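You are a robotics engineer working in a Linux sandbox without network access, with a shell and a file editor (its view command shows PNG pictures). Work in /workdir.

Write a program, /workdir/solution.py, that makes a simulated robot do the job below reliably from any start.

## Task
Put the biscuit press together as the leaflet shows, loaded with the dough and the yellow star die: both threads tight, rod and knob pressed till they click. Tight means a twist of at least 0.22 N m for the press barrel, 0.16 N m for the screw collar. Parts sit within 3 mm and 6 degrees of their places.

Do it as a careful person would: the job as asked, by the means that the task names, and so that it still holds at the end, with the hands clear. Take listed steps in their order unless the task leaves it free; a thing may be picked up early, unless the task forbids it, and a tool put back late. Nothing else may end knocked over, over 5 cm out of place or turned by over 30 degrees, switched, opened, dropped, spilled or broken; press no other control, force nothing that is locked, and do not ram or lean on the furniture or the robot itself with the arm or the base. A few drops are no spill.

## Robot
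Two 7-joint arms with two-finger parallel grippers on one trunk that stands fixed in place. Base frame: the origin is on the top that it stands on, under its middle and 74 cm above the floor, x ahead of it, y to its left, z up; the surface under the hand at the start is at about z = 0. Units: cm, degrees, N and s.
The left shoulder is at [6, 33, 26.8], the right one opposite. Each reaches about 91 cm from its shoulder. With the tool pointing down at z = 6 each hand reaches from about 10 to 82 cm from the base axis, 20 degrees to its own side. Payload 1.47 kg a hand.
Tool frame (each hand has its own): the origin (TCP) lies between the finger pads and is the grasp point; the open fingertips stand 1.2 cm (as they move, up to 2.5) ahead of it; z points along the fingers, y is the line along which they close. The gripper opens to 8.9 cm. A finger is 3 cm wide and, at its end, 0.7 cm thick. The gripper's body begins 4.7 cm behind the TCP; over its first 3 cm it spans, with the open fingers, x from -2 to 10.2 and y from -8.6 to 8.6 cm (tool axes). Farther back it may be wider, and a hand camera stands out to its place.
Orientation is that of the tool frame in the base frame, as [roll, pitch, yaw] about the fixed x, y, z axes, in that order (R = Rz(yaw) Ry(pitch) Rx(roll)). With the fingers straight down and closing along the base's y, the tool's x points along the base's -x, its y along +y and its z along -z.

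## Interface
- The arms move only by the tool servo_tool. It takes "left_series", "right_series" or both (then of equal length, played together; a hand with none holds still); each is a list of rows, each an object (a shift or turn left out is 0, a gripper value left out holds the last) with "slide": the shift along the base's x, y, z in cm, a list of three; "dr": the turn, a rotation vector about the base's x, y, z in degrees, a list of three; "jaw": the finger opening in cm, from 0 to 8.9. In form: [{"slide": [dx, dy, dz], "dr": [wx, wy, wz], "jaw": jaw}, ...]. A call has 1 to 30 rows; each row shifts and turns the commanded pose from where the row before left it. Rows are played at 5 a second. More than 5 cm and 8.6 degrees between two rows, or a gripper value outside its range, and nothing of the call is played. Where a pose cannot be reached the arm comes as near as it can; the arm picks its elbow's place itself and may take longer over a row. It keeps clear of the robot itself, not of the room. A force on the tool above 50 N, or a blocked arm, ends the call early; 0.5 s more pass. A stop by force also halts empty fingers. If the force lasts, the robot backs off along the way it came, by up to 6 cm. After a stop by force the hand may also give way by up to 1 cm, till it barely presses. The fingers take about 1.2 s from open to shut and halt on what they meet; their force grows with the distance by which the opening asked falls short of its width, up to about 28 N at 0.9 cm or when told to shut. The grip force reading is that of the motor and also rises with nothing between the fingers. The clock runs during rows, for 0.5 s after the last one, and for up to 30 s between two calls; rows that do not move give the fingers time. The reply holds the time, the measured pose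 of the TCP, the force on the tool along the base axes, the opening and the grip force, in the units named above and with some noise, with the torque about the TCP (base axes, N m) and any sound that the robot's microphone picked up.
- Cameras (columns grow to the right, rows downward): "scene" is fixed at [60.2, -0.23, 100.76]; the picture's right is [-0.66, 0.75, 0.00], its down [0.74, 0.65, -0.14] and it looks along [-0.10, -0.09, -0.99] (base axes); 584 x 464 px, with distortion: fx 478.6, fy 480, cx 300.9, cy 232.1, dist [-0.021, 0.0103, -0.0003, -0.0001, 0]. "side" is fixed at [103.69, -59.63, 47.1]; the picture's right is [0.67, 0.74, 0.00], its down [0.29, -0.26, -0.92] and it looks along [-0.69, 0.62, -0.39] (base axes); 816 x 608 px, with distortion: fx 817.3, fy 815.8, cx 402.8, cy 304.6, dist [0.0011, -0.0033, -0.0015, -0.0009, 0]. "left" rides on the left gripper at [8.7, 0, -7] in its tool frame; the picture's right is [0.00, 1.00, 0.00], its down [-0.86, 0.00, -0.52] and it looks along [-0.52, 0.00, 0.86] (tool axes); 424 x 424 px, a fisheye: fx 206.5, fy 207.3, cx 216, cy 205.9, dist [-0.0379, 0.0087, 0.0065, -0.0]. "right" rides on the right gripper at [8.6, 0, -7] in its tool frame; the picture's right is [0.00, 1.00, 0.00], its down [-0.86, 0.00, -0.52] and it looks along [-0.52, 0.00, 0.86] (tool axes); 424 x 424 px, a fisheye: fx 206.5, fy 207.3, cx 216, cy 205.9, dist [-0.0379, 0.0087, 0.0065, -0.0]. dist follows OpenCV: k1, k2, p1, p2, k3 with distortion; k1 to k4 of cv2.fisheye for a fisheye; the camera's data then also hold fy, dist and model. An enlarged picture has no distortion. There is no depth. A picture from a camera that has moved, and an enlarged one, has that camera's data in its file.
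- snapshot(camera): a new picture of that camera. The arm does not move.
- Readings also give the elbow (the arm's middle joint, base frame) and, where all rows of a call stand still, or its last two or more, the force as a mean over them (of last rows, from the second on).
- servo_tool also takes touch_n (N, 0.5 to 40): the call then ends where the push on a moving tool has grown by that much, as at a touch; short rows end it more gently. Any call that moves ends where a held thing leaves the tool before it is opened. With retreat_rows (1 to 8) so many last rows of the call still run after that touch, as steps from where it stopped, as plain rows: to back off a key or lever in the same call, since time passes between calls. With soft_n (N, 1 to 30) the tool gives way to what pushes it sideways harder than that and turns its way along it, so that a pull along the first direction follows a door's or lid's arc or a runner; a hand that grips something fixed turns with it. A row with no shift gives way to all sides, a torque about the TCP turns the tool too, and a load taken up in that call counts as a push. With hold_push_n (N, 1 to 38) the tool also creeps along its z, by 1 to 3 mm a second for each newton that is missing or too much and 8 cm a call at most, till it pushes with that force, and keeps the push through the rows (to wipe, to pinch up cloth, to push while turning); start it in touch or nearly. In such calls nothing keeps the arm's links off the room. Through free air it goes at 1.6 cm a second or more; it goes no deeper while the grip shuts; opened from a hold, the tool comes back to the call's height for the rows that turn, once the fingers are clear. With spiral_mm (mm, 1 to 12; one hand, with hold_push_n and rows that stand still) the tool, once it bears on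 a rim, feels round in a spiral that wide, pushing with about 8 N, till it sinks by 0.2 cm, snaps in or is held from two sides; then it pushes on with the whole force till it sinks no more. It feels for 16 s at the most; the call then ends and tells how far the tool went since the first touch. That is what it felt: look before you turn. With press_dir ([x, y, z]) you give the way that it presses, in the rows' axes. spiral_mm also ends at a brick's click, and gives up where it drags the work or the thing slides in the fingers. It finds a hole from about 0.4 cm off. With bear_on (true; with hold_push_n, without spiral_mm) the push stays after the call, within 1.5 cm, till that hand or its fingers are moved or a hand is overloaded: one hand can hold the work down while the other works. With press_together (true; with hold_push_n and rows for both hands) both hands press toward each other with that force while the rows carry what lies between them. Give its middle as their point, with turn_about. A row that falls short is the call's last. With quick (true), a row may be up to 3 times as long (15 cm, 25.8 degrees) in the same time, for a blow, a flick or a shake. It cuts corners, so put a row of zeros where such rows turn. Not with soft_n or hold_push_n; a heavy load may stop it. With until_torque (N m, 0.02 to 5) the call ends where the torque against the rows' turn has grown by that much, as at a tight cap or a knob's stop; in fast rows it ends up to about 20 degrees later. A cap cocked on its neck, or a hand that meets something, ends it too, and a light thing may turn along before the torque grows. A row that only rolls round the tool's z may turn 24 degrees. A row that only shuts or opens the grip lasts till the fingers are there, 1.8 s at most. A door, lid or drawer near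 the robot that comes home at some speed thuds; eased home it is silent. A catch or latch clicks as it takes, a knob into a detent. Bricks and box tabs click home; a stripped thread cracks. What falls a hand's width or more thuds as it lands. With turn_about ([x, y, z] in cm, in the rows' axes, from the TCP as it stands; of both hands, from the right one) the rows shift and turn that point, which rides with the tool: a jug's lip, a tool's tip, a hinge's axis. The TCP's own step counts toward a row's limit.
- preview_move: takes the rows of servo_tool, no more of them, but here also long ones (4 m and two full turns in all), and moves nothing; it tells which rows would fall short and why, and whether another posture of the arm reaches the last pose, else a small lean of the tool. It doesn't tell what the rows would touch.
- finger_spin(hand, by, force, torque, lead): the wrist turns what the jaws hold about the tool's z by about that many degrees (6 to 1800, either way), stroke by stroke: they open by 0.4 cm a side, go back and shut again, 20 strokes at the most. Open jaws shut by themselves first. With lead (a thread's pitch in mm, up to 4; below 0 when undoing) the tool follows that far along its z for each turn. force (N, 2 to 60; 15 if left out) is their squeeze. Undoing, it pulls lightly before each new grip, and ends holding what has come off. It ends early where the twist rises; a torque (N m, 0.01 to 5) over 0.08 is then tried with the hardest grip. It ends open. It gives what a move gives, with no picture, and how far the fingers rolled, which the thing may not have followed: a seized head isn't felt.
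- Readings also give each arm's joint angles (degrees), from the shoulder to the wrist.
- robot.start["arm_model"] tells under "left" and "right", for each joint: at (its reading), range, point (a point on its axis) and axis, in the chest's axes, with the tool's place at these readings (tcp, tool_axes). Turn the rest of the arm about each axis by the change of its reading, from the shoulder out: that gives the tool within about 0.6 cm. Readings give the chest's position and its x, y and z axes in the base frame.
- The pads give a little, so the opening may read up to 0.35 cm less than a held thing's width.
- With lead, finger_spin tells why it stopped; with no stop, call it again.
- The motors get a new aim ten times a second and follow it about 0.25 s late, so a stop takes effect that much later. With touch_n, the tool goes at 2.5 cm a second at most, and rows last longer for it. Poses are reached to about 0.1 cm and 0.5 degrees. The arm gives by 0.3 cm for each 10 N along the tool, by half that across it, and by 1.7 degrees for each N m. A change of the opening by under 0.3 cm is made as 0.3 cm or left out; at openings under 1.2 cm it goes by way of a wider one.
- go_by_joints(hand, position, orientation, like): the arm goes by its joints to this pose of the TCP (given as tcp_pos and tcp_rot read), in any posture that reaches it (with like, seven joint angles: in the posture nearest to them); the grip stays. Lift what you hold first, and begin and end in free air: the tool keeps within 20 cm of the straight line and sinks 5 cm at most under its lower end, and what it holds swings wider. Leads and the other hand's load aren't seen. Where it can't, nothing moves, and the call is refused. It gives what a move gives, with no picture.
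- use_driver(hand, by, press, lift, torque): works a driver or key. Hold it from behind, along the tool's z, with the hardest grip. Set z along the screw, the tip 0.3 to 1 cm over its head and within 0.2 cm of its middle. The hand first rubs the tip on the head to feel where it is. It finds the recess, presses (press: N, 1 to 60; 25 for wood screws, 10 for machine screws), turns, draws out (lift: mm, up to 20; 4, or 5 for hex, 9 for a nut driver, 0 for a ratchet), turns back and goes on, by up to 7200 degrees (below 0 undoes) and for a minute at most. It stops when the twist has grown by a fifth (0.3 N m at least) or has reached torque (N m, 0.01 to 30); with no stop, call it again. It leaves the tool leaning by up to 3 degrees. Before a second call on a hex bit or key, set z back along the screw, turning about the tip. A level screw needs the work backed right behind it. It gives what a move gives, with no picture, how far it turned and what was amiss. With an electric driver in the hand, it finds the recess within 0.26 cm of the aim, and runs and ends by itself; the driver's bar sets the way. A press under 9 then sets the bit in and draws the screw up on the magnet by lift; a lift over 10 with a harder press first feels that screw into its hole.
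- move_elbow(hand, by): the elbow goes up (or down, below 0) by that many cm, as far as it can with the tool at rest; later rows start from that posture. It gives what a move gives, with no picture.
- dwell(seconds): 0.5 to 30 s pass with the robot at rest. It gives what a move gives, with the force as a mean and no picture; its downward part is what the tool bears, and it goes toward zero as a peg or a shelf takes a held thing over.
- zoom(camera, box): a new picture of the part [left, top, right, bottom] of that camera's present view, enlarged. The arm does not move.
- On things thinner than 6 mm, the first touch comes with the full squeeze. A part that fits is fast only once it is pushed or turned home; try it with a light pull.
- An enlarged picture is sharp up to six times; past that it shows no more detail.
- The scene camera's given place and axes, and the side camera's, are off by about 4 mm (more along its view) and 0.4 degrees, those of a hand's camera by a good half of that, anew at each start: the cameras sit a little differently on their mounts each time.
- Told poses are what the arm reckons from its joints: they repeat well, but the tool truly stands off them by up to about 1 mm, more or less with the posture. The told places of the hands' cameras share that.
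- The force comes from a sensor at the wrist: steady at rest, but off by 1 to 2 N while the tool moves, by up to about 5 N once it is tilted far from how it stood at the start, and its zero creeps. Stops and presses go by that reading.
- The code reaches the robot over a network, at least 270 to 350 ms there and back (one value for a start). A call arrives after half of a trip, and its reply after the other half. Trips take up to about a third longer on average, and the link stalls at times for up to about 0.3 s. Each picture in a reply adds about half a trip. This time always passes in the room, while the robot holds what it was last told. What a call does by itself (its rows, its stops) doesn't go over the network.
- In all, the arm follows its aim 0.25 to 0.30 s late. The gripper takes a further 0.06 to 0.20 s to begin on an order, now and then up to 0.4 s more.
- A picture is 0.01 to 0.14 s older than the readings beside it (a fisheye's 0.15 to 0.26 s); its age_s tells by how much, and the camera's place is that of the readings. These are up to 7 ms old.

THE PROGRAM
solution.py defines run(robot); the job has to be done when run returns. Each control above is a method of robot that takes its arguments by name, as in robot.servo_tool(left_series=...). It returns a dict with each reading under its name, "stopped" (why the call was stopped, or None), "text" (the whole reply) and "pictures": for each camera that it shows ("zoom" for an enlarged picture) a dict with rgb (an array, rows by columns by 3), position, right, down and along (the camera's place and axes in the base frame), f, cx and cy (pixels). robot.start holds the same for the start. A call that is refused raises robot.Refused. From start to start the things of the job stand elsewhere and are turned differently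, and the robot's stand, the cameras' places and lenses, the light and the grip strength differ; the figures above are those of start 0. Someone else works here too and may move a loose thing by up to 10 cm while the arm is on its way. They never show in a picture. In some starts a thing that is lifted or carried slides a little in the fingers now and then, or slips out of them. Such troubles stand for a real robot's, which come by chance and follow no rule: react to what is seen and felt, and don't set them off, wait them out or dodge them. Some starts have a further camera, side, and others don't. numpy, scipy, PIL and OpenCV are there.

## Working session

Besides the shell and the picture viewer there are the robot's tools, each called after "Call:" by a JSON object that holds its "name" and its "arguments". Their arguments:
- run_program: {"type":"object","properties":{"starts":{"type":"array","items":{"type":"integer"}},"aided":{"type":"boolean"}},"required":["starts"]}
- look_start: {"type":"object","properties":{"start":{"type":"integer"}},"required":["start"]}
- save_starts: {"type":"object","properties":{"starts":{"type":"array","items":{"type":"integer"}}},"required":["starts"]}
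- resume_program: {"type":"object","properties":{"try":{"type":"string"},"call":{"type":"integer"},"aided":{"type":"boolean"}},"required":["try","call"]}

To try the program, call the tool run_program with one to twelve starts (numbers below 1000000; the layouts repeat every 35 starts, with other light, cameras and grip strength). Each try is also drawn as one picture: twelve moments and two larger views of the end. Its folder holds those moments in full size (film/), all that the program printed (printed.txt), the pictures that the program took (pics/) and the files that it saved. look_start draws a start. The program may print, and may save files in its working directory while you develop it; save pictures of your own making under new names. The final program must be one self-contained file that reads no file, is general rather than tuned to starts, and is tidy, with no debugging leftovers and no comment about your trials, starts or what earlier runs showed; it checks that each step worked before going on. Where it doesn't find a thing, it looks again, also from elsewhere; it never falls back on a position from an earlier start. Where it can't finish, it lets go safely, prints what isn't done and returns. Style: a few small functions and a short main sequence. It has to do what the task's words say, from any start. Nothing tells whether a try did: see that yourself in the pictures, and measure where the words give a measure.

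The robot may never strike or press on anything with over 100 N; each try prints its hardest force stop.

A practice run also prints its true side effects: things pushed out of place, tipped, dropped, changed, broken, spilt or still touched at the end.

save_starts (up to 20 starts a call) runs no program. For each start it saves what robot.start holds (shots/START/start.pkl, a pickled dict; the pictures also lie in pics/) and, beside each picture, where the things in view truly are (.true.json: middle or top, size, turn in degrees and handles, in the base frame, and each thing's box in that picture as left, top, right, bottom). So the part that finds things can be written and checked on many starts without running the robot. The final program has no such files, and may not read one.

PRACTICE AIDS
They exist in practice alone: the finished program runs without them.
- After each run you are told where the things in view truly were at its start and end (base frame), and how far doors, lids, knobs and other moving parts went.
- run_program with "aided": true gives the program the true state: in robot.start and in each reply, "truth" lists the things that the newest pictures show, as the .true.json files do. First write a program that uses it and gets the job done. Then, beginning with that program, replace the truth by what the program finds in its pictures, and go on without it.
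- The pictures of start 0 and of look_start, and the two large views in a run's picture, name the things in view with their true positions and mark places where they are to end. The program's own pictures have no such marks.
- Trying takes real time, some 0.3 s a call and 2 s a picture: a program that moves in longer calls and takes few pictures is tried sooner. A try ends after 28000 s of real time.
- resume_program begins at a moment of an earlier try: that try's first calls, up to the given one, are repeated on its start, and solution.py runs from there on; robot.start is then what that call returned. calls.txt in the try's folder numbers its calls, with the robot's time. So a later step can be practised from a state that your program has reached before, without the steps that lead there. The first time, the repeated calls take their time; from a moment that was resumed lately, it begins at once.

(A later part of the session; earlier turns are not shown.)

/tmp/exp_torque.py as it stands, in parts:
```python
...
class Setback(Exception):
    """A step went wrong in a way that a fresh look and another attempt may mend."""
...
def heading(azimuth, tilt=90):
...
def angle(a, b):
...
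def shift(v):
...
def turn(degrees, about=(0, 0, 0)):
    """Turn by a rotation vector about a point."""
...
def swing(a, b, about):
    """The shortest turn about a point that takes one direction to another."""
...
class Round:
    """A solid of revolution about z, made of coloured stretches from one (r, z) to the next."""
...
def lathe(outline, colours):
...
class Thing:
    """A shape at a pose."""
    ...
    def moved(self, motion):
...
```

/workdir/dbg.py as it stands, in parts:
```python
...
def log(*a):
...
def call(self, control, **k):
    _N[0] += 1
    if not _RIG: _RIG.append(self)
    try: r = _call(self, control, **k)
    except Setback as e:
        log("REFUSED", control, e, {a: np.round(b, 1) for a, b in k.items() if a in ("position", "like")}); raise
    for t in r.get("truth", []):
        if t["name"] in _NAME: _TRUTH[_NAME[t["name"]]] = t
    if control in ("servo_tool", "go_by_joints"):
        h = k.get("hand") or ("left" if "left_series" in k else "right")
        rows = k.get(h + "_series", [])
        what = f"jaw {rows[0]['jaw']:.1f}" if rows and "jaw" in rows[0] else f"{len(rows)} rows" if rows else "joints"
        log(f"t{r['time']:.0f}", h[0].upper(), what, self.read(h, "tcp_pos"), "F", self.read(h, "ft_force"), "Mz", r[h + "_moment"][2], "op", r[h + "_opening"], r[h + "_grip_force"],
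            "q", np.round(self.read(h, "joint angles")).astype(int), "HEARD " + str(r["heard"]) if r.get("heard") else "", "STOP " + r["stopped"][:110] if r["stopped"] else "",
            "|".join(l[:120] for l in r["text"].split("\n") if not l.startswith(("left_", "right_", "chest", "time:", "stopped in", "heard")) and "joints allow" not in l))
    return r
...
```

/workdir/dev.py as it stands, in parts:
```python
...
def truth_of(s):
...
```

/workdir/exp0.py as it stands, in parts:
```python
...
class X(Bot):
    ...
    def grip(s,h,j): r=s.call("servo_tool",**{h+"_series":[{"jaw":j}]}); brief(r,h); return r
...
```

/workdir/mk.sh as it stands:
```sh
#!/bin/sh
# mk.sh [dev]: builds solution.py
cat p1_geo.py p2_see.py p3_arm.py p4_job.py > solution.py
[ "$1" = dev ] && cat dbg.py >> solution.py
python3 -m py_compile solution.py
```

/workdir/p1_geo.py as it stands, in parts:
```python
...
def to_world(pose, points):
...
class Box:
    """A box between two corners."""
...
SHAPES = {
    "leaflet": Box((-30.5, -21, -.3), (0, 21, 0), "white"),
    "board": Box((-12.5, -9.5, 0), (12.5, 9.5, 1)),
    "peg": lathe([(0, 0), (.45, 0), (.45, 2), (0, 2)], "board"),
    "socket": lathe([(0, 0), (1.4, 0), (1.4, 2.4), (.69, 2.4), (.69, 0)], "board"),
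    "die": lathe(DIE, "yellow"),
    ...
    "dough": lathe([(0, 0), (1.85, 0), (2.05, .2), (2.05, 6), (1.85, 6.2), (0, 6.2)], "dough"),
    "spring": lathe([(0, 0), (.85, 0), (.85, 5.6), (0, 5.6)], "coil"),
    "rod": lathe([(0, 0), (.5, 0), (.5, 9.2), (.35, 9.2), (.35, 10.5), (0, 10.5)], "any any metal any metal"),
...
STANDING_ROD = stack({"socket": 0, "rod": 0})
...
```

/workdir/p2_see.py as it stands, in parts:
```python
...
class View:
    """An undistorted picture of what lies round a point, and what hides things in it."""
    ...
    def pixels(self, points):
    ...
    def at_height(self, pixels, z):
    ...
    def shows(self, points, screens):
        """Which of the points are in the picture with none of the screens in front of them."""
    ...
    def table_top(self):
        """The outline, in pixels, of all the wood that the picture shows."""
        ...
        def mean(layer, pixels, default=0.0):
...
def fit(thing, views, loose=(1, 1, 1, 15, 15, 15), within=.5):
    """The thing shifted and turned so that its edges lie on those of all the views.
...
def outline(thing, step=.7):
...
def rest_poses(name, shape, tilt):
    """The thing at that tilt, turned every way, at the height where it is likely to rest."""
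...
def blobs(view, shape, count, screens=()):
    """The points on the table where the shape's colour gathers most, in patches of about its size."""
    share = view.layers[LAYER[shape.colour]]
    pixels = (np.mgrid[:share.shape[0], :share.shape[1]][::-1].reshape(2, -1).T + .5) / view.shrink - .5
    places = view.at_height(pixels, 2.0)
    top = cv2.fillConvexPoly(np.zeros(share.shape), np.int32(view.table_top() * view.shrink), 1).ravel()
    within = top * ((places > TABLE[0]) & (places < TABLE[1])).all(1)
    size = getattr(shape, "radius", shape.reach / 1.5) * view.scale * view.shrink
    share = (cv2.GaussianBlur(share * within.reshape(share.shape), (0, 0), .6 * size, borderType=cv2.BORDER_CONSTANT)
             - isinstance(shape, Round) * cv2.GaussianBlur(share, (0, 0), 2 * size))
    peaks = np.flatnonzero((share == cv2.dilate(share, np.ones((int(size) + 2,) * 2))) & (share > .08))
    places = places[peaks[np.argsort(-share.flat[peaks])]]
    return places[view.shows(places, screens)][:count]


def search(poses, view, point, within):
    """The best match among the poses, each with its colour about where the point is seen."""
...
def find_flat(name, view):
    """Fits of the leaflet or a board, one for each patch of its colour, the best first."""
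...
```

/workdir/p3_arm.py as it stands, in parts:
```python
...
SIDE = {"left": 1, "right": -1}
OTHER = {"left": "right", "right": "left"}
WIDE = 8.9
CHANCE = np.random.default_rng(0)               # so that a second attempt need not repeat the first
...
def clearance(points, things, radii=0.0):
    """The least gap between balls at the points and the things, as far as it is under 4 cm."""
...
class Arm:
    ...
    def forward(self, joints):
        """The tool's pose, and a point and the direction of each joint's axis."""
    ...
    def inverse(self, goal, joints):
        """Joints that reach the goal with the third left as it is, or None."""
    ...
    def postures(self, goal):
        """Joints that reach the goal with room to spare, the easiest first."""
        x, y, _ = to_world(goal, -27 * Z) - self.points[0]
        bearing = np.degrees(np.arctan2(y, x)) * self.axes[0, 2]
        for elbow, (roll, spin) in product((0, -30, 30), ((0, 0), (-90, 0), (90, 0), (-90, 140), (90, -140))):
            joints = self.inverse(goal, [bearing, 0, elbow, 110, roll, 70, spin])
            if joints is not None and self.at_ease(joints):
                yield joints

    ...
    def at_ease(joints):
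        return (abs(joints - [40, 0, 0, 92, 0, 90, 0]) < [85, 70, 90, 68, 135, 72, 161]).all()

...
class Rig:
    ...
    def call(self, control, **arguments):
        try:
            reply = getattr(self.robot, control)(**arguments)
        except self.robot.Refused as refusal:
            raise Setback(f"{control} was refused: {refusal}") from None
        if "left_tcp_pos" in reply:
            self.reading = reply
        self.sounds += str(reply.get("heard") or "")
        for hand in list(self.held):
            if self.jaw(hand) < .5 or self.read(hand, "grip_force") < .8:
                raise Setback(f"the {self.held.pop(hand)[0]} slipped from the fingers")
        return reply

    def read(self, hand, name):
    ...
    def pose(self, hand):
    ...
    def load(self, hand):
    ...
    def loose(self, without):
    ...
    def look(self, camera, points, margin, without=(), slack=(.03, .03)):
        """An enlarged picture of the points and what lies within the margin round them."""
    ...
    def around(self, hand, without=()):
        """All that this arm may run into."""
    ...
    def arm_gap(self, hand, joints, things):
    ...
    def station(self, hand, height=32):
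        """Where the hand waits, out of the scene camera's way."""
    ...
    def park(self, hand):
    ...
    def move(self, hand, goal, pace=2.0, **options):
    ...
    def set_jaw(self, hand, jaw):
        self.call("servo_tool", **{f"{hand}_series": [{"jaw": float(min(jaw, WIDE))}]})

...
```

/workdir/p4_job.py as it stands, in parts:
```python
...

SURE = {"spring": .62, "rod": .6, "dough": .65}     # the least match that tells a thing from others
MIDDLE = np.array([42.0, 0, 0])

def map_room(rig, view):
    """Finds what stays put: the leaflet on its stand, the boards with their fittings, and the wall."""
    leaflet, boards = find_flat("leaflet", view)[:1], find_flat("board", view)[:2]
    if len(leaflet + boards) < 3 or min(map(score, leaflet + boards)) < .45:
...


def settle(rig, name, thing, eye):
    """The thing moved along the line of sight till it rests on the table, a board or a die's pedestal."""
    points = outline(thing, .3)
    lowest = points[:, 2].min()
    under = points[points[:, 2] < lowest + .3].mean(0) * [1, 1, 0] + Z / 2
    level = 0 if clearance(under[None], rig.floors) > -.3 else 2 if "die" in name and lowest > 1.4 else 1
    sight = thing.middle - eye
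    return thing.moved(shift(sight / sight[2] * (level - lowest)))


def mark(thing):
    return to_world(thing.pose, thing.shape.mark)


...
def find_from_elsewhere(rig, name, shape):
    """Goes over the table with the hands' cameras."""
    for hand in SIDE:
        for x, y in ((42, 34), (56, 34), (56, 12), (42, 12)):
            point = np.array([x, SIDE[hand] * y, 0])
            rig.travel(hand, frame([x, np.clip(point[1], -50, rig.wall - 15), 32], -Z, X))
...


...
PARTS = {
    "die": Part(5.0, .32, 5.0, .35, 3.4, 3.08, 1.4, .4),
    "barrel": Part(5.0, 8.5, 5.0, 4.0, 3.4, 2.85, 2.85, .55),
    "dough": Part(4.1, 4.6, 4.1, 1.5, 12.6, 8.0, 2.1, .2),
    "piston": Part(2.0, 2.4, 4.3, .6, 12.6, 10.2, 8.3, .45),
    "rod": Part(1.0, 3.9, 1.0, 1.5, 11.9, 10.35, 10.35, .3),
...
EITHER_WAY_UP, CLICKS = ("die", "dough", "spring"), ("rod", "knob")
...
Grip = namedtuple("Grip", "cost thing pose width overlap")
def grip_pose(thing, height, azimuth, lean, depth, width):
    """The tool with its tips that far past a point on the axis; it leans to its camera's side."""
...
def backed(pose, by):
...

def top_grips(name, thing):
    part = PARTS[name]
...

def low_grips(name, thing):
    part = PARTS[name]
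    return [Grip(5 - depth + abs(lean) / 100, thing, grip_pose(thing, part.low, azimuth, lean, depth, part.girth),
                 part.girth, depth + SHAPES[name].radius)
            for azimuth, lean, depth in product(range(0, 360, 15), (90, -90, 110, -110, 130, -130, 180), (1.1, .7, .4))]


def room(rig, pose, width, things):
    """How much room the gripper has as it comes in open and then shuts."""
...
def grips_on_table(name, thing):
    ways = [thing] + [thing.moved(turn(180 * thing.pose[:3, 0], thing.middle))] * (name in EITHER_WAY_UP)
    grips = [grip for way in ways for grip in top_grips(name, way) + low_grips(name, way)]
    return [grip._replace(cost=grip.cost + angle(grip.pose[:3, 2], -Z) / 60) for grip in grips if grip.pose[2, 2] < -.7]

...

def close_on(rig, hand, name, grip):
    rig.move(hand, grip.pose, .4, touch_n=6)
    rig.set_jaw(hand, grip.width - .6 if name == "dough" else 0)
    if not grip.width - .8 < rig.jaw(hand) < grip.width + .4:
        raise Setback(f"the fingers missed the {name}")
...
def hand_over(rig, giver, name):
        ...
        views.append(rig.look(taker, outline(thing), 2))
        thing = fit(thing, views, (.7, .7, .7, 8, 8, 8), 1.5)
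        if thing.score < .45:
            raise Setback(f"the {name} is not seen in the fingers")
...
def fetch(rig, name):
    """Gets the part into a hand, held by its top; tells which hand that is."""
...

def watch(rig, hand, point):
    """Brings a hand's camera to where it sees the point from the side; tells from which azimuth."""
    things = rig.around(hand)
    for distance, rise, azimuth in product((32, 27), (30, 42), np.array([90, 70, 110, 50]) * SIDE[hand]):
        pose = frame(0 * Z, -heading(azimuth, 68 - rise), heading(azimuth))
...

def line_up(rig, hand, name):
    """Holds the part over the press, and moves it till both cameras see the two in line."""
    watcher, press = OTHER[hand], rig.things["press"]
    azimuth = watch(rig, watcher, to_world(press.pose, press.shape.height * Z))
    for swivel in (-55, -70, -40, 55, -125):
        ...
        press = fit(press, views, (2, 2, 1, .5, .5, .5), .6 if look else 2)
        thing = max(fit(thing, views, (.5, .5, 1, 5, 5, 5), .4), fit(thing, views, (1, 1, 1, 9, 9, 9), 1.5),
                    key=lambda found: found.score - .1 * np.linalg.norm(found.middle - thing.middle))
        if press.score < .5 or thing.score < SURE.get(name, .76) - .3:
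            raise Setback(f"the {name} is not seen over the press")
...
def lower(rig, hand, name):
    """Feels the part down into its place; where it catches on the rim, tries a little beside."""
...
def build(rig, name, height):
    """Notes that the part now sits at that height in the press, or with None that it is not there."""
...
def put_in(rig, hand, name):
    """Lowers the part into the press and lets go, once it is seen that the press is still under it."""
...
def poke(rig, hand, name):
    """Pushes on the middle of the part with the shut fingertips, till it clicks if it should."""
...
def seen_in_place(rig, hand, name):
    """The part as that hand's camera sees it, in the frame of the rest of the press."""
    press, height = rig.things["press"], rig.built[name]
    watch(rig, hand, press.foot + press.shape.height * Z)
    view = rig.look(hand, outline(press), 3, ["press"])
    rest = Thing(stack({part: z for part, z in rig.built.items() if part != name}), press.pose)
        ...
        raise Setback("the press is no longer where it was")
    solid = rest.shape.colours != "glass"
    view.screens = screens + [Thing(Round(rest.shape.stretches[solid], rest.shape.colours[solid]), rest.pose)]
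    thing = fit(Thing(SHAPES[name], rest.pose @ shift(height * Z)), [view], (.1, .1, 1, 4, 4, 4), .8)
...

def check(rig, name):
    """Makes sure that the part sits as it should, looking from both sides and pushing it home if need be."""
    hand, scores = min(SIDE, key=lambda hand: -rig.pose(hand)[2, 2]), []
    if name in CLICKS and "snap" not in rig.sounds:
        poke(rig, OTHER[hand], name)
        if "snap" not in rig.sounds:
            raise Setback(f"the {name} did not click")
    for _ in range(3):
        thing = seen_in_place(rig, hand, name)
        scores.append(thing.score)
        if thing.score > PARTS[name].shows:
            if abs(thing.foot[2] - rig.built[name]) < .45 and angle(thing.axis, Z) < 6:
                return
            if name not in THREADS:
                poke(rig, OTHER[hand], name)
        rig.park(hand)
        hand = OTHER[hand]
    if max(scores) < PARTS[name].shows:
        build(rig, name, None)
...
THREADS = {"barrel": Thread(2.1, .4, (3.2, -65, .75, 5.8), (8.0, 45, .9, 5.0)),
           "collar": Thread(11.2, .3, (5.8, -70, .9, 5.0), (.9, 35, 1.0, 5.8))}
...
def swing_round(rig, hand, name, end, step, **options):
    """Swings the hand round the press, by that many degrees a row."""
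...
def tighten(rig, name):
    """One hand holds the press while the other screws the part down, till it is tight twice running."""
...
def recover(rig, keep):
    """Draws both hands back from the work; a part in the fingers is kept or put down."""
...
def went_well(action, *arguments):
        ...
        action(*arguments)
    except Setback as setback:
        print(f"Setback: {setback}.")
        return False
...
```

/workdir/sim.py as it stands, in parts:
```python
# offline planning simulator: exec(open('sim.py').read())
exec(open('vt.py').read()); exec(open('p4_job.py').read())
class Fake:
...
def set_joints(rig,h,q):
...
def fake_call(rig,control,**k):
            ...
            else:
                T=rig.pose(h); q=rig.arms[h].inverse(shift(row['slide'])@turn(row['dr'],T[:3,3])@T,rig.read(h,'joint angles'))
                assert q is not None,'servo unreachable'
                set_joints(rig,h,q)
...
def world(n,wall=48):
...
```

Call:
{"name": "run_program", "arguments": {"starts": [1], "aided": true}}

```text
start 1: the program ran to its end; ended at 730 s after 420 calls; force stops 0; side effects: none; picture: runs/019_start1/film.png
truly, at the start (base frame, cm): press foot ring middle [47.7, -0.2, 1.7], turned 116.0 degrees; star die middle [53.5, -21.6, 2.4], turned 97.0 degrees; chilled dough log middle [43.3, -15.7, 4.1], turned 35.0 degrees; piston middle [34.7, 10.4, 2.4], turned 125.0 degrees; long spring middle [34.5, 33.7, 1.0], turned -173.0 degrees; press barrel middle [48.5, -30.4, 3.5], turned 175.0 degrees; plunger rod middle [36.1, 26.4, 6.3], turned 94.0 degrees; screw collar middle [52.4, 15.4, 2.3], turned -100.0 degrees; palm knob middle [52.7, 33.3, 1.6], turned 96.0 degrees; flower die middle [56.7, -15.2, 2.4],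 turned 97.0 degrees; die board middle [49.0, -22.2, 1.0], turned 97.0 degrees; plunger board middle [44.4, 22.0, 1.7], turned 94.0 degrees; heart die middle [58.2, -27.1, 2.4], turned 97.0 degrees; biscuit press leaflet middle [18.7, 5.4, 13.3], turned 89.0 degrees
truly, at the end (base frame, cm): press foot ring middle [47.7, -0.2, 1.7], turned 116.0 degrees; star die middle [53.5, -21.6, 2.4], turned 97.0 degrees; chilled dough log middle [43.3, -15.7, 4.1], turned 35.0 degrees; piston middle [34.7, 10.4, 2.4], turned 125.0 degrees; long spring middle [34.5, 33.7, 1.0], turned -173.0 degrees; press barrel middle [48.5, -30.4, 3.5], turned 175.0 degrees; plunger rod middle [36.1, 26.4, 6.3], turned 94.0 degrees; screw collar middle [52.4, 15.4, 2.3], turned -100.0 degrees; palm knob middle [52.7, 33.3, 1.6], turned 96.0 degrees; flower die middle [56.7, -15.2, 2.4], turned 97.0 degrees; die board middle [49.0, -22.2, 1.0], turned 97.0 degrees; plunger board middle [44.4, 22.0, 1.7], turned 94.0 degrees; heart die middle [58.2, -27.1, 2.4], turned 97.0 degrees; biscuit press leaflet middle [18.7, 5.4, 13.3], turned 89.0 degrees
one 1.8 [3.49 3.49 3.49 3.49 3.49 3.49] [3.49 3.49 3.49 3.49 3.49 3.49]
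two 3.2 [3.49 3.49 3.49 3.49 3.49 3.49] [3.49 3.49 3.49 3.49 3.49 3.49]
ramp 3.6 [3.46 3.46 3.46 3.49 3.52 3.52] [3.46 3.46 3.46 3.49 3.52 3.52]
ramp2 3.5 [3.46 3.46 3.46 3.52 3.52 3.52] [3.46 3.46 3.46 3.52 3.52 3.52]
```

```bash
cd /workdir && cat > solution.py <<'E'
import numpy as np
np.set_printoptions(linewidth=200)
def run(robot):
    def jaw(*js):
        r=robot.servo_tool(right_series=[{"jaw":j} for j in js]); return r["right_opening"], r["right_grip_force"], r["time"]
    for name,steps in (("3.7",[[3.7]]),("two3.7",[[4.4],[3.7]]),("ramp3.5",[[4.4],[4.1,3.8,3.5,3.5,3.5]]),("two3.5",[[4.4],[3.5]]),("3.5",[[3.5]])):
        out=[]
        for k in range(24):
            t0=jaw(6.7)[2]
            for s in steps: o=jaw(*map(float,s))
            w=robot.dwell(seconds=1)
            out.append((o[0],o[1],w["right_opening"],w["right_grip_force"]))
        print(name,*np.sort(out,axis=0)[[0,1,12,-2,-1]].T)
    jaw(6.7)
E
sed -n 238,241p runs/018_start1/calls.txt | cut -c1-150
```

```text
238 481.8 s go_by_joints
239 485.1 s servo_tool
240 487.4 s servo_tool
241 489.3 s dwell
```

Call:
{"name": "resume_program", "arguments": {"try": "018_start1", "call": 239, "aided": true}}

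```text
start 1: the program ran to its end; ended at 1252 s after 433 calls; force stops 0; side effects: none; picture: runs/020_start1/film.png
truly, at the start (base frame, cm): press foot ring middle [47.7, -0.2, 1.7], turned 116.0 degrees; star die middle [53.5, -21.6, 2.4], turned 97.0 degrees; chilled dough log middle [43.3, -15.7, 4.1], turned 35.0 degrees; piston middle [34.7, 10.4, 2.4], turned 125.0 degrees; long spring middle [34.5, 33.7, 1.0], turned -173.0 degrees; press barrel middle [48.5, -30.4, 3.5], turned 175.0 degrees; plunger rod middle [36.1, 26.4, 6.3], turned 94.0 degrees; screw collar middle [52.4, 15.4, 2.3], turned -100.0 degrees; palm knob middle [52.7, 33.3, 1.6], turned 96.0 degrees; flower die middle [56.7, -15.2, 2.4], turned 97.0 degrees; die board middle [49.0, -22.2, 1.0], turned 97.0 degrees; plunger board middle [44.4, 22.0, 1.7], turned 94.0 degrees; heart die middle [58.2, -27.1, 2.4], turned 97.0 degrees; biscuit press leaflet middle [18.7, 5.4, 13.3], turned 89.0 degrees
truly, at the end (base frame, cm): press foot ring middle [47.9, -0.2, 1.7], turned 116.0 degrees; star die middle [47.9, -0.1, 1.8], turned -169.0 degrees; chilled dough log middle [44.8, -15.5, 4.1], turned 34.0 degrees; piston middle [34.7, 10.4, 2.4], turned 125.0 degrees; long spring middle [34.5, 33.7, 1.0], turned -173.0 degrees; press barrel middle [47.9, -0.2, 7.4], turned -24.0 degrees; plunger rod middle [36.1, 26.4, 6.3], turned 94.0 degrees; screw collar middle [52.4, 15.4, 2.3], turned -100.0 degrees; palm knob middle [52.7, 33.3, 1.6], turned 96.0 degrees; die board middle [48.9, -22.2, 1.0], turned 97.0 degrees; flower die middle [56.6, -15.2, 2.4], turned 97.0 degrees; heart die middle [58.1, -27.1, 2.4], turned 97.0 degrees; biscuit press leaflet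 middle [18.7, 5.4, 13.3], turned 89.0 degrees; plunger board middle [44.4, 22.0, 1.7], turned 94.0 degrees
3.7 [3.65 3.68 3.71 4.06 4.32] [0.5 0.7 1.9 2.6 4. ] [3.65 3.65 3.71 3.78 3.78] [1.3 1.5 1.7 2.9 6.5]
two3.7 [3.58 3.68 3.71 3.78 3.78] [ 1.4  1.5  2.   2.8 10.7] [3.68 3.68 3.71 3.78 3.78] [1.1 1.2 1.8 2.4 2.4]
ramp3.5 [3.46 3.46 3.49 4.32 4.42] [0.1 0.5 2.3 3.3 4.9] [3.46 3.46 3.49 3.55 3.55] [1.3 1.5 2.3 3.4 4. ]
two3.5 [3.49 3.49 3.55 3.81 4.22] [0.3 0.8 2.2 3.4 3.9] [3.46 3.49 3.52 3.55 3.55] [1.  1.2 2.  2.8 3.2]
3.5 [3.46 3.46 3.52 3.97 4.19] [ 0.9  1.2  2.2  3.1 10.8] [3.46 3.46 3.52 3.55 3.55] [1.  1.1 2.  2.5 2.7]
```

```bash
cd /workdir && cat > rf.py <<'E'
# offline refits: exec(open('rf.py').read()); for r in fits('018_start0','spring'): r['thing'], r['views'], r['args'], r['truth']
exec(open('vt.py').read())
import pickle
def _thing(p):
    if p[0]=='box': return Thing(Box(p[1],p[2]),p[3])
    return Thing(SHAPES[p[0]] if p[0]!='press' else Round(p[1],p[2]),p[3])
def load_view(run,tag,screens=()):
    p,tint,point,slack=pickle.load(open(f'runs/{run}/v{tag}.pkl','rb'))
    v=View({**p,'rgb':cv2.imdecode(p['rgb'],1)},tint,point,list(screens),slack); v.tag=tag; return v
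def fits(run,name=None,only=None):
    with open(f'runs/{run}/fits.pkl','rb') as f:
        while True:
            try: r=pickle.load(f)
            except EOFError: return
            if (name and r['thing'][0]!=name) or (only and r['n'] not in only): continue
            r['thing'],r['out']=_thing(r['thing']),_thing(r['out'])
            r['views']=[load_view(run,tag,map(_thing,sc)) for tag,sc in r['views']]
            yield r
E
cat > /tmp/c.py <<'E'
exec(open('rf.py').read())
for rad in (.85,.95):
  SHAPES['spring']=lathe([(0,0),(rad,0),(rad,5.6),(0,5.6)],'coil')
  print(rad)
  for run in ('018_start0','018_start2'):
    for r in fits(run,'spring'):
        if r['args'][0][0]==1: continue
        out=[]
        for a in ([r['args']] if r['args'][0][0]!=.7 else [r['args'],((.4,.4,.4,5,5,5),.4)]):
            t=fit(r['thing'],r['views'],*a); out.append(f"{t.score:.2f} {t.middle-r['truth']['spring']['centre']} {angle(t.axis,Z):.0f}/{r['truth']['spring'].get('tilt',0)}")
        print(run[-1],r['n'],r['args'][0][0],*out)
E
python3 - < /tmp/c.py
```

```text
0.85
0 544 0.7 0.63 [1.22 0.7  0.16] 49/50 0.55 [ 0.12  0.73 -0.02] 45/50
0 546 0.7 0.56 [ 1.38 -0.12  0.76] 55/50 0.51 [0.07 0.67 0.07] 43/50
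0 560 0.5 0.70 [-0.18 -0.18  0.07] 6/6
0 563 0.5 0.77 [-0.18 -0.25 -0.31] 3/2
0 574 0.1 0.84 [-0.12  0.26 -0.09] 5/0
2 553 0.5 0.65 [-0.24  0.3   0.15] 2/1
2 556 0.5 0.67 [-0.25  0.33  0.03] 2/3
2 567 0.1 0.89 [-0.2   0.06  0.08] 5/0
0.95
0 544 0.7 0.59 [1.47 1.04 0.8 ] 55/50 0.55 [0.08 0.75 0.06] 45/50
0 546 0.7 0.59 [1.48 1.23 0.76] 50/50 0.51 [0.06 0.69 0.07] 46/50
0 560 0.5 0.72 [-0.3  -0.11 -0.02] 4/6
0 563 0.5 0.80 [-0.18 -0.15 -0.36] 3/2
0 574 0.1 0.84 [-0.1   0.16 -0.23] 1/0
2 553 0.5 0.65 [-0.31  0.21  0.12] 1/1
2 556 0.5 0.69 [-0.3   0.18 -0.08] 3/3
2 567 0.1 0.83 [-0.23  0.19  0.35] 3/0
```

```bash
cd /workdir
python3 - <<'E'
import re
def sub(f,a,b):
    s=open(f).read(); assert s.count(a)==1,(f,a,s.count(a)); open(f,'w').write(s.replace(a,b))
sub('p1_geo.py','(.85, 0), (.85, 5.6)','(.95, 0), (.95, 5.6)')
sub('p2_see.py','return places[view.shows(places, screens)][:count]','return places[view.shows(view.at_height(view.pixels(places), 0), screens)][:count]')
sub('p3_arm.py','''        x, y, _ = to_world(goal, -27 * Z) - self.points[0]
        bearing = np.degrees(np.arctan2(y, x)) * self.axes[0, 2]
        for elbow, (roll, spin) in product((0, -30, 30), ((0, 0), (-90, 0), (90, 0), (-90, 140), (90, -140))):
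''','''        wrist = to_world(goal, -27 * Z) - self.points[1]
        bearing = np.degrees(np.arctan2(wrist[1], wrist[0])) * self.axes[0, 2]
        elbows = (0, -30, 30, -15, 15) if np.linalg.norm(wrist) < 70 else ()
        for elbow, (roll, spin) in product(elbows, ((0, 0), (-90, 0), (90, 0), (-90, 140), (90, -140))):
''')
sub('p3_arm.py','[40, 0, 0, 92, 0, 90, 0]) < [85, 70, 90, 68, 135, 72, 161]','[40, 0, 0, 95, 0, 90, 0]) < [85, 70, 90, 71, 135, 72, 161]')
sub('p3_arm.py','''            if self.jaw(hand) < .5 or self.read(hand, "grip_force") < .8:
''','''            gone = f"({hand} hand): the held thing left" in str(reply.get("stopped"))
            if gone or self.jaw(hand) < .5 or self.read(hand, "grip_force") < .5:
''')
sub('p3_arm.py','''[{"jaw": float(min(jaw, WIDE))}]})''','''[{"jaw": float(min(jaw, WIDE))}] * 4})''')
E
cat > /tmp/c.py <<'E'
exec(open('sim.py').read())
rig=world(1); a=rig.arms['left']; print(a.points)
d=[]
for k in range(20000):
    j=np.array([40,0,0,95,0,90,0])+CHANCE.uniform(-1,1,7)*[85,70,90,71,135,72,161]
    d.append(np.linalg.norm(to_world(a.forward(j)[0],-27*Z)-a.points[1]))
print(min(d),max(d))
E
python3 - < /tmp/c.py
```

```text
[[ 6.01 33.   26.81]
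 [ 6.01 33.   26.81]
 [-9.48 44.5  48.86]
 [-5.2  44.42 51.91]
 [28.77 37.25 57.09]
 [28.77 37.25 57.09]
 [36.08 35.17 47.39]]
18.621629090487613 72.76543523738448
```

```bash
cd /workdir && cat > ed.py <<'E'
def sub(f,a,b):
    s=open(f).read(); assert s.count(a)==1,(f,a[:60],s.count(a)); open(f,'w').write(s.replace(a,b))
def redef(f,name,new):
    """replaces a top-level function"""
    import re
    s=open(f).read(); m=re.search(r'^def %s\(.*?(?=^\S|\Z)'%name,s[:],re.S|re.M) 
    i=s.index('def %s('%name) if s.startswith('def %s('%name) else s.index('\ndef %s('%name)+1
    m=re.search(r'\n\n\n(?=\S)|\Z',s[i:]); open(f,'w').write(s[:i]+new.strip('\n')+('\n' if i+m.start()==len(s) else '')+s[i+m.start():])
E
python3 - <<'E'
from ed import *
sub('p3_arm.py','< 70 else ()','< 73 else ()')
sub('p3_arm.py','[{"jaw": float(min(jaw, WIDE))}] * 4}','[{"jaw": float(min(jaw, WIDE))}, {}, {}, {}]}')
sub('sim.py',"            else:\n                T=rig.pose(h)","            elif row:\n                T=rig.pose(h)")
f='p4_job.py'
sub(f,'SURE = {"spring": .62, "rod": .6, "dough": .65}     # the least match that tells a thing from others',
 'SURE = {"spring": .62, "rod": .6, "dough": .65, "press": .7}    # the least match that tells a thing from others')
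redef(f,'map_room','''
def find_fixtures(rig):
    """The leaflet and the two boards; where one camera does not show them all, the next is asked."""
    leaflets, boards = [], []
    for camera in sorted(rig.cameras, key=["scene", "side", "left", "right"].index):
        view = rig.look(camera, MIDDLE, 100)
        leaflets = leaflets or [thing for thing in find_flat("leaflet", view) if thing.score > .45]
        for board in find_flat("board", view):
            if board.score > .45 and all(np.linalg.norm(board.foot - other.foot) > 15 for other in boards):
                boards.append(board)
        if leaflets and len(boards) > 1:
            return leaflets[0], boards[:2]
    raise Setback("the leaflet and the two boards were not all found")


def map_room(rig, view):
    """Notes what stays put: the leaflet on its stand, the boards with their fittings, and the wall."""
    leaflet, boards = find_fixtures(rig)
    board = max(boards, key=lambda thing: thing.foot[1]).pose
    rig.wall = max(rig.wall, view.at_height(view.table_top(), 0)[:, 1].max())
    rig.floors += [Thing(Box((-12.8, -9.8, -1), (12.8, 9.8, 1)), thing.pose) for thing in boards]
    rig.fixtures = [leaflet, Thing(Box((-20, -21, 0), (-5, 21, 1)), leaflet.pose @ turn(-60.5 * Y)),
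                    Thing(Box((-50, rig.wall, 0), (90, 99, 150)), np.eye(4)),
                    Thing(SHAPES["peg"], board @ shift([-8, -4, 1])),
                    Thing(SHAPES["socket"], board @ shift([-8, 5, 1]))]
    rig.things["rod"] = Thing(STANDING_ROD, rig.fixtures[-1].pose)


def floor_under(rig, point):
    """The height of the table or board under a point."""
    return int(clearance(np.array([[*point[:2], .5]]), rig.floors) < -.3)
''')
redef(f,'settle','''
def settle(rig, name, thing, eye):
    """The thing moved along the line of sight till it rests on the table, a board or a die's pedestal."""
    ends = thing.foot, 2 * thing.middle - thing.foot
    if name == "spring" and abs(thing.axis[2]) < .5 and floor_under(rig, ends[0]) == floor_under(rig, ends[1]):
        thing = thing.moved(swing(thing.axis, thing.axis * [1, 1, 0], thing.middle))
    points = outline(thing, .3)
    lowest = points[:, 2].min()
    level = floor_under(rig, points[points[:, 2] < lowest + .3].mean(0))
    level += level and "die" in name and lowest > 1.4
    sight = thing.middle - eye
    return thing.moved(shift(sight / sight[2] * (level - lowest)))
''')
redef(f,'top_grips','''
def top_grips(name, thing, leans=(0,)):
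    part = PARTS[name]
    return [Grip(abs(lean) / 10, thing, grip_pose(thing, part.tip, azimuth, lean, 0, part.width), part.width,
                 SHAPES[name].height - part.tip) for azimuth, lean in product(range(0, 360, 15), leans)]
''')
redef(f,'low_grips','''
def low_grips(name, thing):
    part, leans = PARTS[name], (90, -90, 110, -110, 130, -130, 155, -155, 180)
    return [Grip(5 - depth + abs(lean) / 100, thing, grip_pose(thing, part.low, azimuth, lean, depth, part.girth),
                 part.girth, depth + SHAPES[name].radius)
            for azimuth, lean, depth in product(range(0, 360, 15), leans, (1.1, .7, .4))]
''')
sub(f,'[:80]:','[:300]:')
sub(f,'''    grips = [grip for way in ways for grip in top_grips(name, way) + low_grips(name, way)]
''','''    leans = (0,) if name == "die" else (0, 20, -20)
    grips = [grip for way in ways for grip in top_grips(name, way, leans) + low_grips(name, way)]
''')
sub(f,'''    rig.set_jaw(hand, grip.width - .6 if name == "dough" else 0)
''','''    for jaw in (grip.width + .4, grip.width - .6) if name == "dough" else (0,):
        rig.set_jaw(hand, jaw)
''')
sub(f,'''def close_on(rig''','''def refit(thing, views):
    """A held part as the views show it: near where it should be, unless it has clearly slid."""
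    return max(fit(thing, views, (.5, .5, 1, 5, 5, 5), .4), fit(thing, views, (1, 1, 1, 9, 9, 9), 1.5),
               key=lambda found: found.score - .12 * np.linalg.norm(found.middle - thing.middle))


def close_on(rig''')
sub(f,'''        thing = fit(thing, views, (.7, .7, .7, 8, 8, 8), 1.5)
        if thing.score < .45:''','''        thing = refit(thing, views)
        if thing.score < SURE.get(name, .76) - .3:''')
sub(f,'''        thing = max(fit(thing, views, (.5, .5, 1, 5, 5, 5), .4), fit(thing, views, (1, 1, 1, 9, 9, 9), 1.5),
                    key=lambda found: found.score - .1 * np.linalg.norm(found.middle - thing.middle))
''','''        thing = refit(thing, views)
''')
sub(f,'''def watch(rig, hand, point):''','''def watch(rig, hand, point, rises=(30, 42)):''')
sub(f,'product((32, 27), (30, 42), np','product((32, 27), rises, np')
sub(f,'''    watch(rig, hand, press.foot + press.shape.height * Z)
''','''    watch(rig, hand, press.foot + press.shape.height * Z, (70, 60) if name == "dough" else (30, 42))
''')
sub(f,'''    solid = rest.shape.colours != "glass"
''','''    solid = (rest.shape.colours != "glass") | (name == "dough")
''')
sub(f,'12.6, 8.0, 2.1, .2)','12.6, 8.0, 2.1, .3)')
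sub(f,'''    line_up(rig, hand, name)
    press, rig.sounds = rig.things["press"], ""
    lower(rig, hand, name)
''','''    rig.sounds = ""
    try:
        line_up(rig, hand, name)
        lower(rig, hand, name)
    except Setback:
        if hand not in rig.held and np.linalg.norm((rig.pose(hand)[:3, 3] - rig.things["press"].foot)[:2]) < 2.5:
            build(rig, name, PARTS[name].seat)  # it fell over the press, so that is where to look first
        raise
    press = rig.things["press"]
''')
redef(f,'check','''
def check(rig, name):
    """Makes sure that the part sits as it should, looking from both sides and pushing it home if need be."""
    hand, seen = min(SIDE, key=lambda hand: -rig.pose(hand)[2, 2]), False
    for _ in range(3):
        thing = seen_in_place(rig, hand, name)
        if thing.score > PARTS[name].shows:
            seen, clicked = True, name not in CLICKS or "snap" in rig.sounds
            if clicked and abs(thing.foot[2] - rig.built[name]) < .45 and angle(thing.axis, Z) < 6:
                return
            if name not in THREADS:
                poke(rig, OTHER[hand], name)
        rig.park(hand)
        hand = OTHER[hand]
    if not seen:
        build(rig, name, None)
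    raise Setback(f"the {name} is not seen in its place")
''')
sub(f,'''    except Setback as setback:
        print(f"Setback''','''    except (Setback, ValueError, cv2.error) as setback:
        print(f"Setback''')
sub(f,'''    for hand in SIDE:
        went_well(rig.park, hand)
    print(''','''    for hand in list(rig.held):
        went_well(put_down, rig, hand)
    for hand in SIDE:
        went_well(rig.park, hand)
    print(''')
sub('dbg.py','''        except Setback as e:
            if not getattr(e, "told", 0): log("SETBACK in", n, e); e.told = 1''','''        except Exception as e:
            if not getattr(e, "told", 0): log("SETBACK in", n, e if isinstance(e, Setback) else "Error " + _tb.format_exc()); e.told = 1''')
E
sh mk.sh dev; python3 -c "import solution"; rm -f log.txt
```

```text
(no output)
```

```bash
cd /workdir && python3 - <<'E'
from ed import *
f='p4_job.py'
sub(f,'''    for _ in range(3):
        thing = seen_in_place(rig, hand, name)
''','''    for _ in range(3):
        rig.park(OTHER[hand])
        thing = seen_in_place(rig, hand, name)
''')
sub(f,'''        rig.park(hand)
        hand = OTHER[hand]
''','''        hand = OTHER[hand]
''')
E
cat > plan.py <<'E'
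# planning test without vision: python3 plan.py FIRST LAST SEED [tumble]
import sys, traceback
exec(open('sim.py').read())
class V: eye=np.array([0,0,99.]); screens=[]
def fit(t,*a,**k): return Thing(t.shape,t.pose,1.0)
def recognise(name,shape,views,point): return Thing(shape,CUR[0].things[name].pose,1.0)
def settle(rig,name,t,eye): return t
def lower(rig,hand,name): rig.move(hand,shift(Z*(PARTS[name].drop-rig.load(hand).foot[2]))@rig.pose(hand))
def press_down(rig,hand): rig.sounds+='snap'
def stroke(rig,hand,name,last,g): swing_round(rig,hand,name,last,6); return True
def survey(rig,*a):
    for h in SIDE: rig.park(h)
_close=close_on
def close_on(rig,hand,name,grip): rig.shut=grip.width; _close(rig,hand,name,grip)
_steady=steady
def steady(rig,name): rig.shut=THREADS[name].held[-1]; return _steady(rig,name)
CUR=[None]
def displace(rig,name,rng,tumble):
    t0=rig.things[name]
    for _ in range(200):
        t=t0
        if tumble and name!='press':
            poses=rest_poses(name,SHAPES[name],rng.choice([x for x in RESTS[name] if name!='rod' or x])); t=poses[rng.integers(len(poses))]
            t=t.moved(shift(np.array([rng.uniform(27,68),rng.uniform(-35,35),0])-t.middle*[1,1,0]))
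        else: t=t.moved(shift(heading(rng.uniform(0,360))*rng.uniform(4,10)))
        p=outline(t); lv={floor_under(rig,q) for q in p[::7]}
        if len(lv)>1 or p[:,0].max()>70: continue
        t=t.moved(shift(Z*(lv.pop()-p[:,2].min())))
        if clearance(outline(t),rig.fixtures+rig.loose([name]))>(1 if tumble else 2.5): rig.things[name]=t; return
a,b,seed=map(int,sys.argv[1:4]); tumble=len(sys.argv)>4
for n in range(a,b):
    rng=np.random.default_rng([n,seed]); rig=CUR[0]=world(n,47.5); rig.look=lambda *a,**k: V()
    rig.set_jaw=lambda h,j: rig.__setattr__('reading',{**rig.reading,h+'_opening':min(j,WIDE) if j else rig.shut})
    out=[]
    for name in PARTS:
        for k in ('press',name):
            if seed and (rng.random()<.12 if k=='press' else tumble or (name!='rod' and rng.random()<.7)):
                keep=rig.things[k]; displace(rig,k,rng,tumble)
                if k=='press' and np.linalg.norm(rig.things[k].foot[:2]-truth_of(n)['press foot ring']['centre'][:2])>12 or k=='press' and rig.things[k].foot[2]>.5: rig.things[k]=keep
        t=rig.things[name]; t0=time.time()
        for rig.setbacks in range(3):
            try:
                survey(rig)
                if name not in rig.built: put_in(rig,fetch(rig,name),name)
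                survey(rig); seen_in_place(rig,'left',name); survey(rig); seen_in_place(rig,'right',name)
                if name in THREADS: survey(rig); tighten(rig,name)
                break
            except (Setback,AssertionError) as e:
                fn=[f.name for f in traceback.extract_tb(e.__traceback__)]
                out.append(f"{name}@{np.round(t.middle[:2])}/{angle(t.axis,Z):.0f} P{np.round(rig.things['press'].foot[:2])} {'>'.join(fn[1:4])}: {str(e)[:25]}")
                try: recover(rig,True)
                except (Setback,AssertionError): pass
        else:
            out=out[:-3]+['FAIL '+out[-1]]; rig.held={}; rig.things.pop(name,None); build(rig,name,PARTS[name].seat)
            for h in SIDE: set_joints(rig,h,next(rig.arms[h].postures(rig.station(h))))
    print(n,*out,sep='\n   ' if len(out)>1 else ' ',flush=True)
E
(time python3 plan.py 0 10 0) > /tmp/a.txt 2>&1 & python3 plan.py 10 20 0 > /tmp/b.txt 2>&1; wait; cat /tmp/a.txt /tmp/b.txt
```

```text
0
1 FAIL spring@[34. 34.]/90 P[48. -0.] fetch>pick_up>easiest: there is no room for a gr
2
3
4
5
6
7
8
9

real	3m11.061s
user	3m9.905s
sys	0m0.124s
10
11
12 FAIL barrel@[ 29. -25.]/86 P[44.  1.] fetch>pick_up>easiest: there is no room for a gr
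13
14
15 FAIL piston@[37. 32.]/22 P[42. -1.] fetch>pick_up>travel: there is no free way for 
16
17 FAIL barrel@[ 35. -41.]/90 P[ 42. -12.] fetch>pick_up>easiest: there is no room for a gr
18
19 FAIL spring@[37. 34.]/90 P[44. -0.] fetch>pick_up>easiest: there is no room for a gr
```

```bash
cd /workdir && cat > /tmp/c.py <<'E'
exec(open('sim.py').read())
from collections import Counter
for n,name in ((1,'spring'),(12,'barrel'),(17,'barrel'),(19,'spring')):
    rig=world(n,47.5)
    for k in list(PARTS)[:list(PARTS).index(name)]: rig.things.pop(k)
    t=rig.things[name]; h='left' if t.middle[1]>0 else 'right'; a=rig.arms[h]
    grips=grips_on_table(name,t); things=rig.fixtures+rig.loose([name]); around=rig.around(h,[name])
    ok=[g for g in grips if room(rig,g.pose,g.width,things)>.1]
    print(n,name,t.middle,t.axis,len(grips),len(ok),'leaflet',rig.fixtures[0].foot)
    for g in sorted(ok,key=lambda g:g.cost)[:40:10]:
        goal=g.pose; w=to_world(goal,-27*Z)-a.points[1]; b=np.degrees(np.arctan2(w[1],w[0]))*a.axes[0,2]
        for e in (0,):
            j=a.inverse(goal,[b,0,e,110,0,70,0]); j2=None if j is None else a.inverse(backed(goal,g.overlap+13),j)
            print('  ',np.round(g.pose[:3,2],1),np.round(g.pose[:3,0],1),*[None if q is None else (np.round(q),round(float(rig.arm_gap(h,q,around)),1)) for q in (j,j2)])
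E
python3 - < /tmp/c.py
```

```text
1 spring [34.5 33.7  1. ] [-0.12  0.99  0.  ] 180 6 leaflet [28.2   5.23  0.  ]
   [-0. -0. -1.] [-0.1  1.   0. ] (array([ -5.,  -8.,   0., 166.,   0.,  22.,  92.]), 0.8) (array([ -5., -34.,   0., 156.,   0.,  58.,  92.]), 0.8)
12 barrel [ 28.9 -24.9   2.8] [0.92 0.39 0.07] 78 6 leaflet [30.7 -0.6  0. ]
   [ 0.6  0.3 -0.7] [-0.7 -0.3 -0.7] None None
17 barrel [ 35.2 -40.8   3.5] [ 0.6 -0.8  0. ] 90 0 leaflet [29.39 -1.97  0.  ]
19 spring [37.1 34.   1. ] [ 0.03 -1.    0.  ] 180 6 leaflet [28.29 -1.47  0.  ]
   [-0. -0. -1.] [-0.  1.  0.] (array([ -5.,  -3.,   0., 161.,  -0.,  23.,  87.]), 0.6) (array([ -5., -27.,   0., 152.,  -0.,  56.,  87.]), 0.5)
```

```bash
cd /workdir && ls shots/17 shots/17/pics 2>/dev/null | head -20; python3 - <<'E'
import cv2,numpy as np,glob
def im(n,c): return cv2.imread(glob.glob(f'shots/{n}/pics/*{c}.png')[0]) if glob.glob(f'shots/{n}/pics/*{c}.png') else np.zeros((400,500,3),np.uint8)
ims=[im(17,'scene'),im(12,'scene'),cv2.imread(sorted(glob.glob('runs/018_start1/film/*'))[5])]
ims=[cv2.resize(i,(int(i.shape[1]*440/i.shape[0]),440)) for i in ims]
cv2.imwrite('v/a.jpg',np.hstack(ims))
E
```

```text
shots/17:
pics
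start.pkl

shots/17/pics:
000_left.json
000_left.png
000_left.true.json
000_right.json
000_right.png
000_right.true.json
000_scene.json
000_scene.png
000_scene.true.json
000_side.json
000_side.png
000_side.true.json
```

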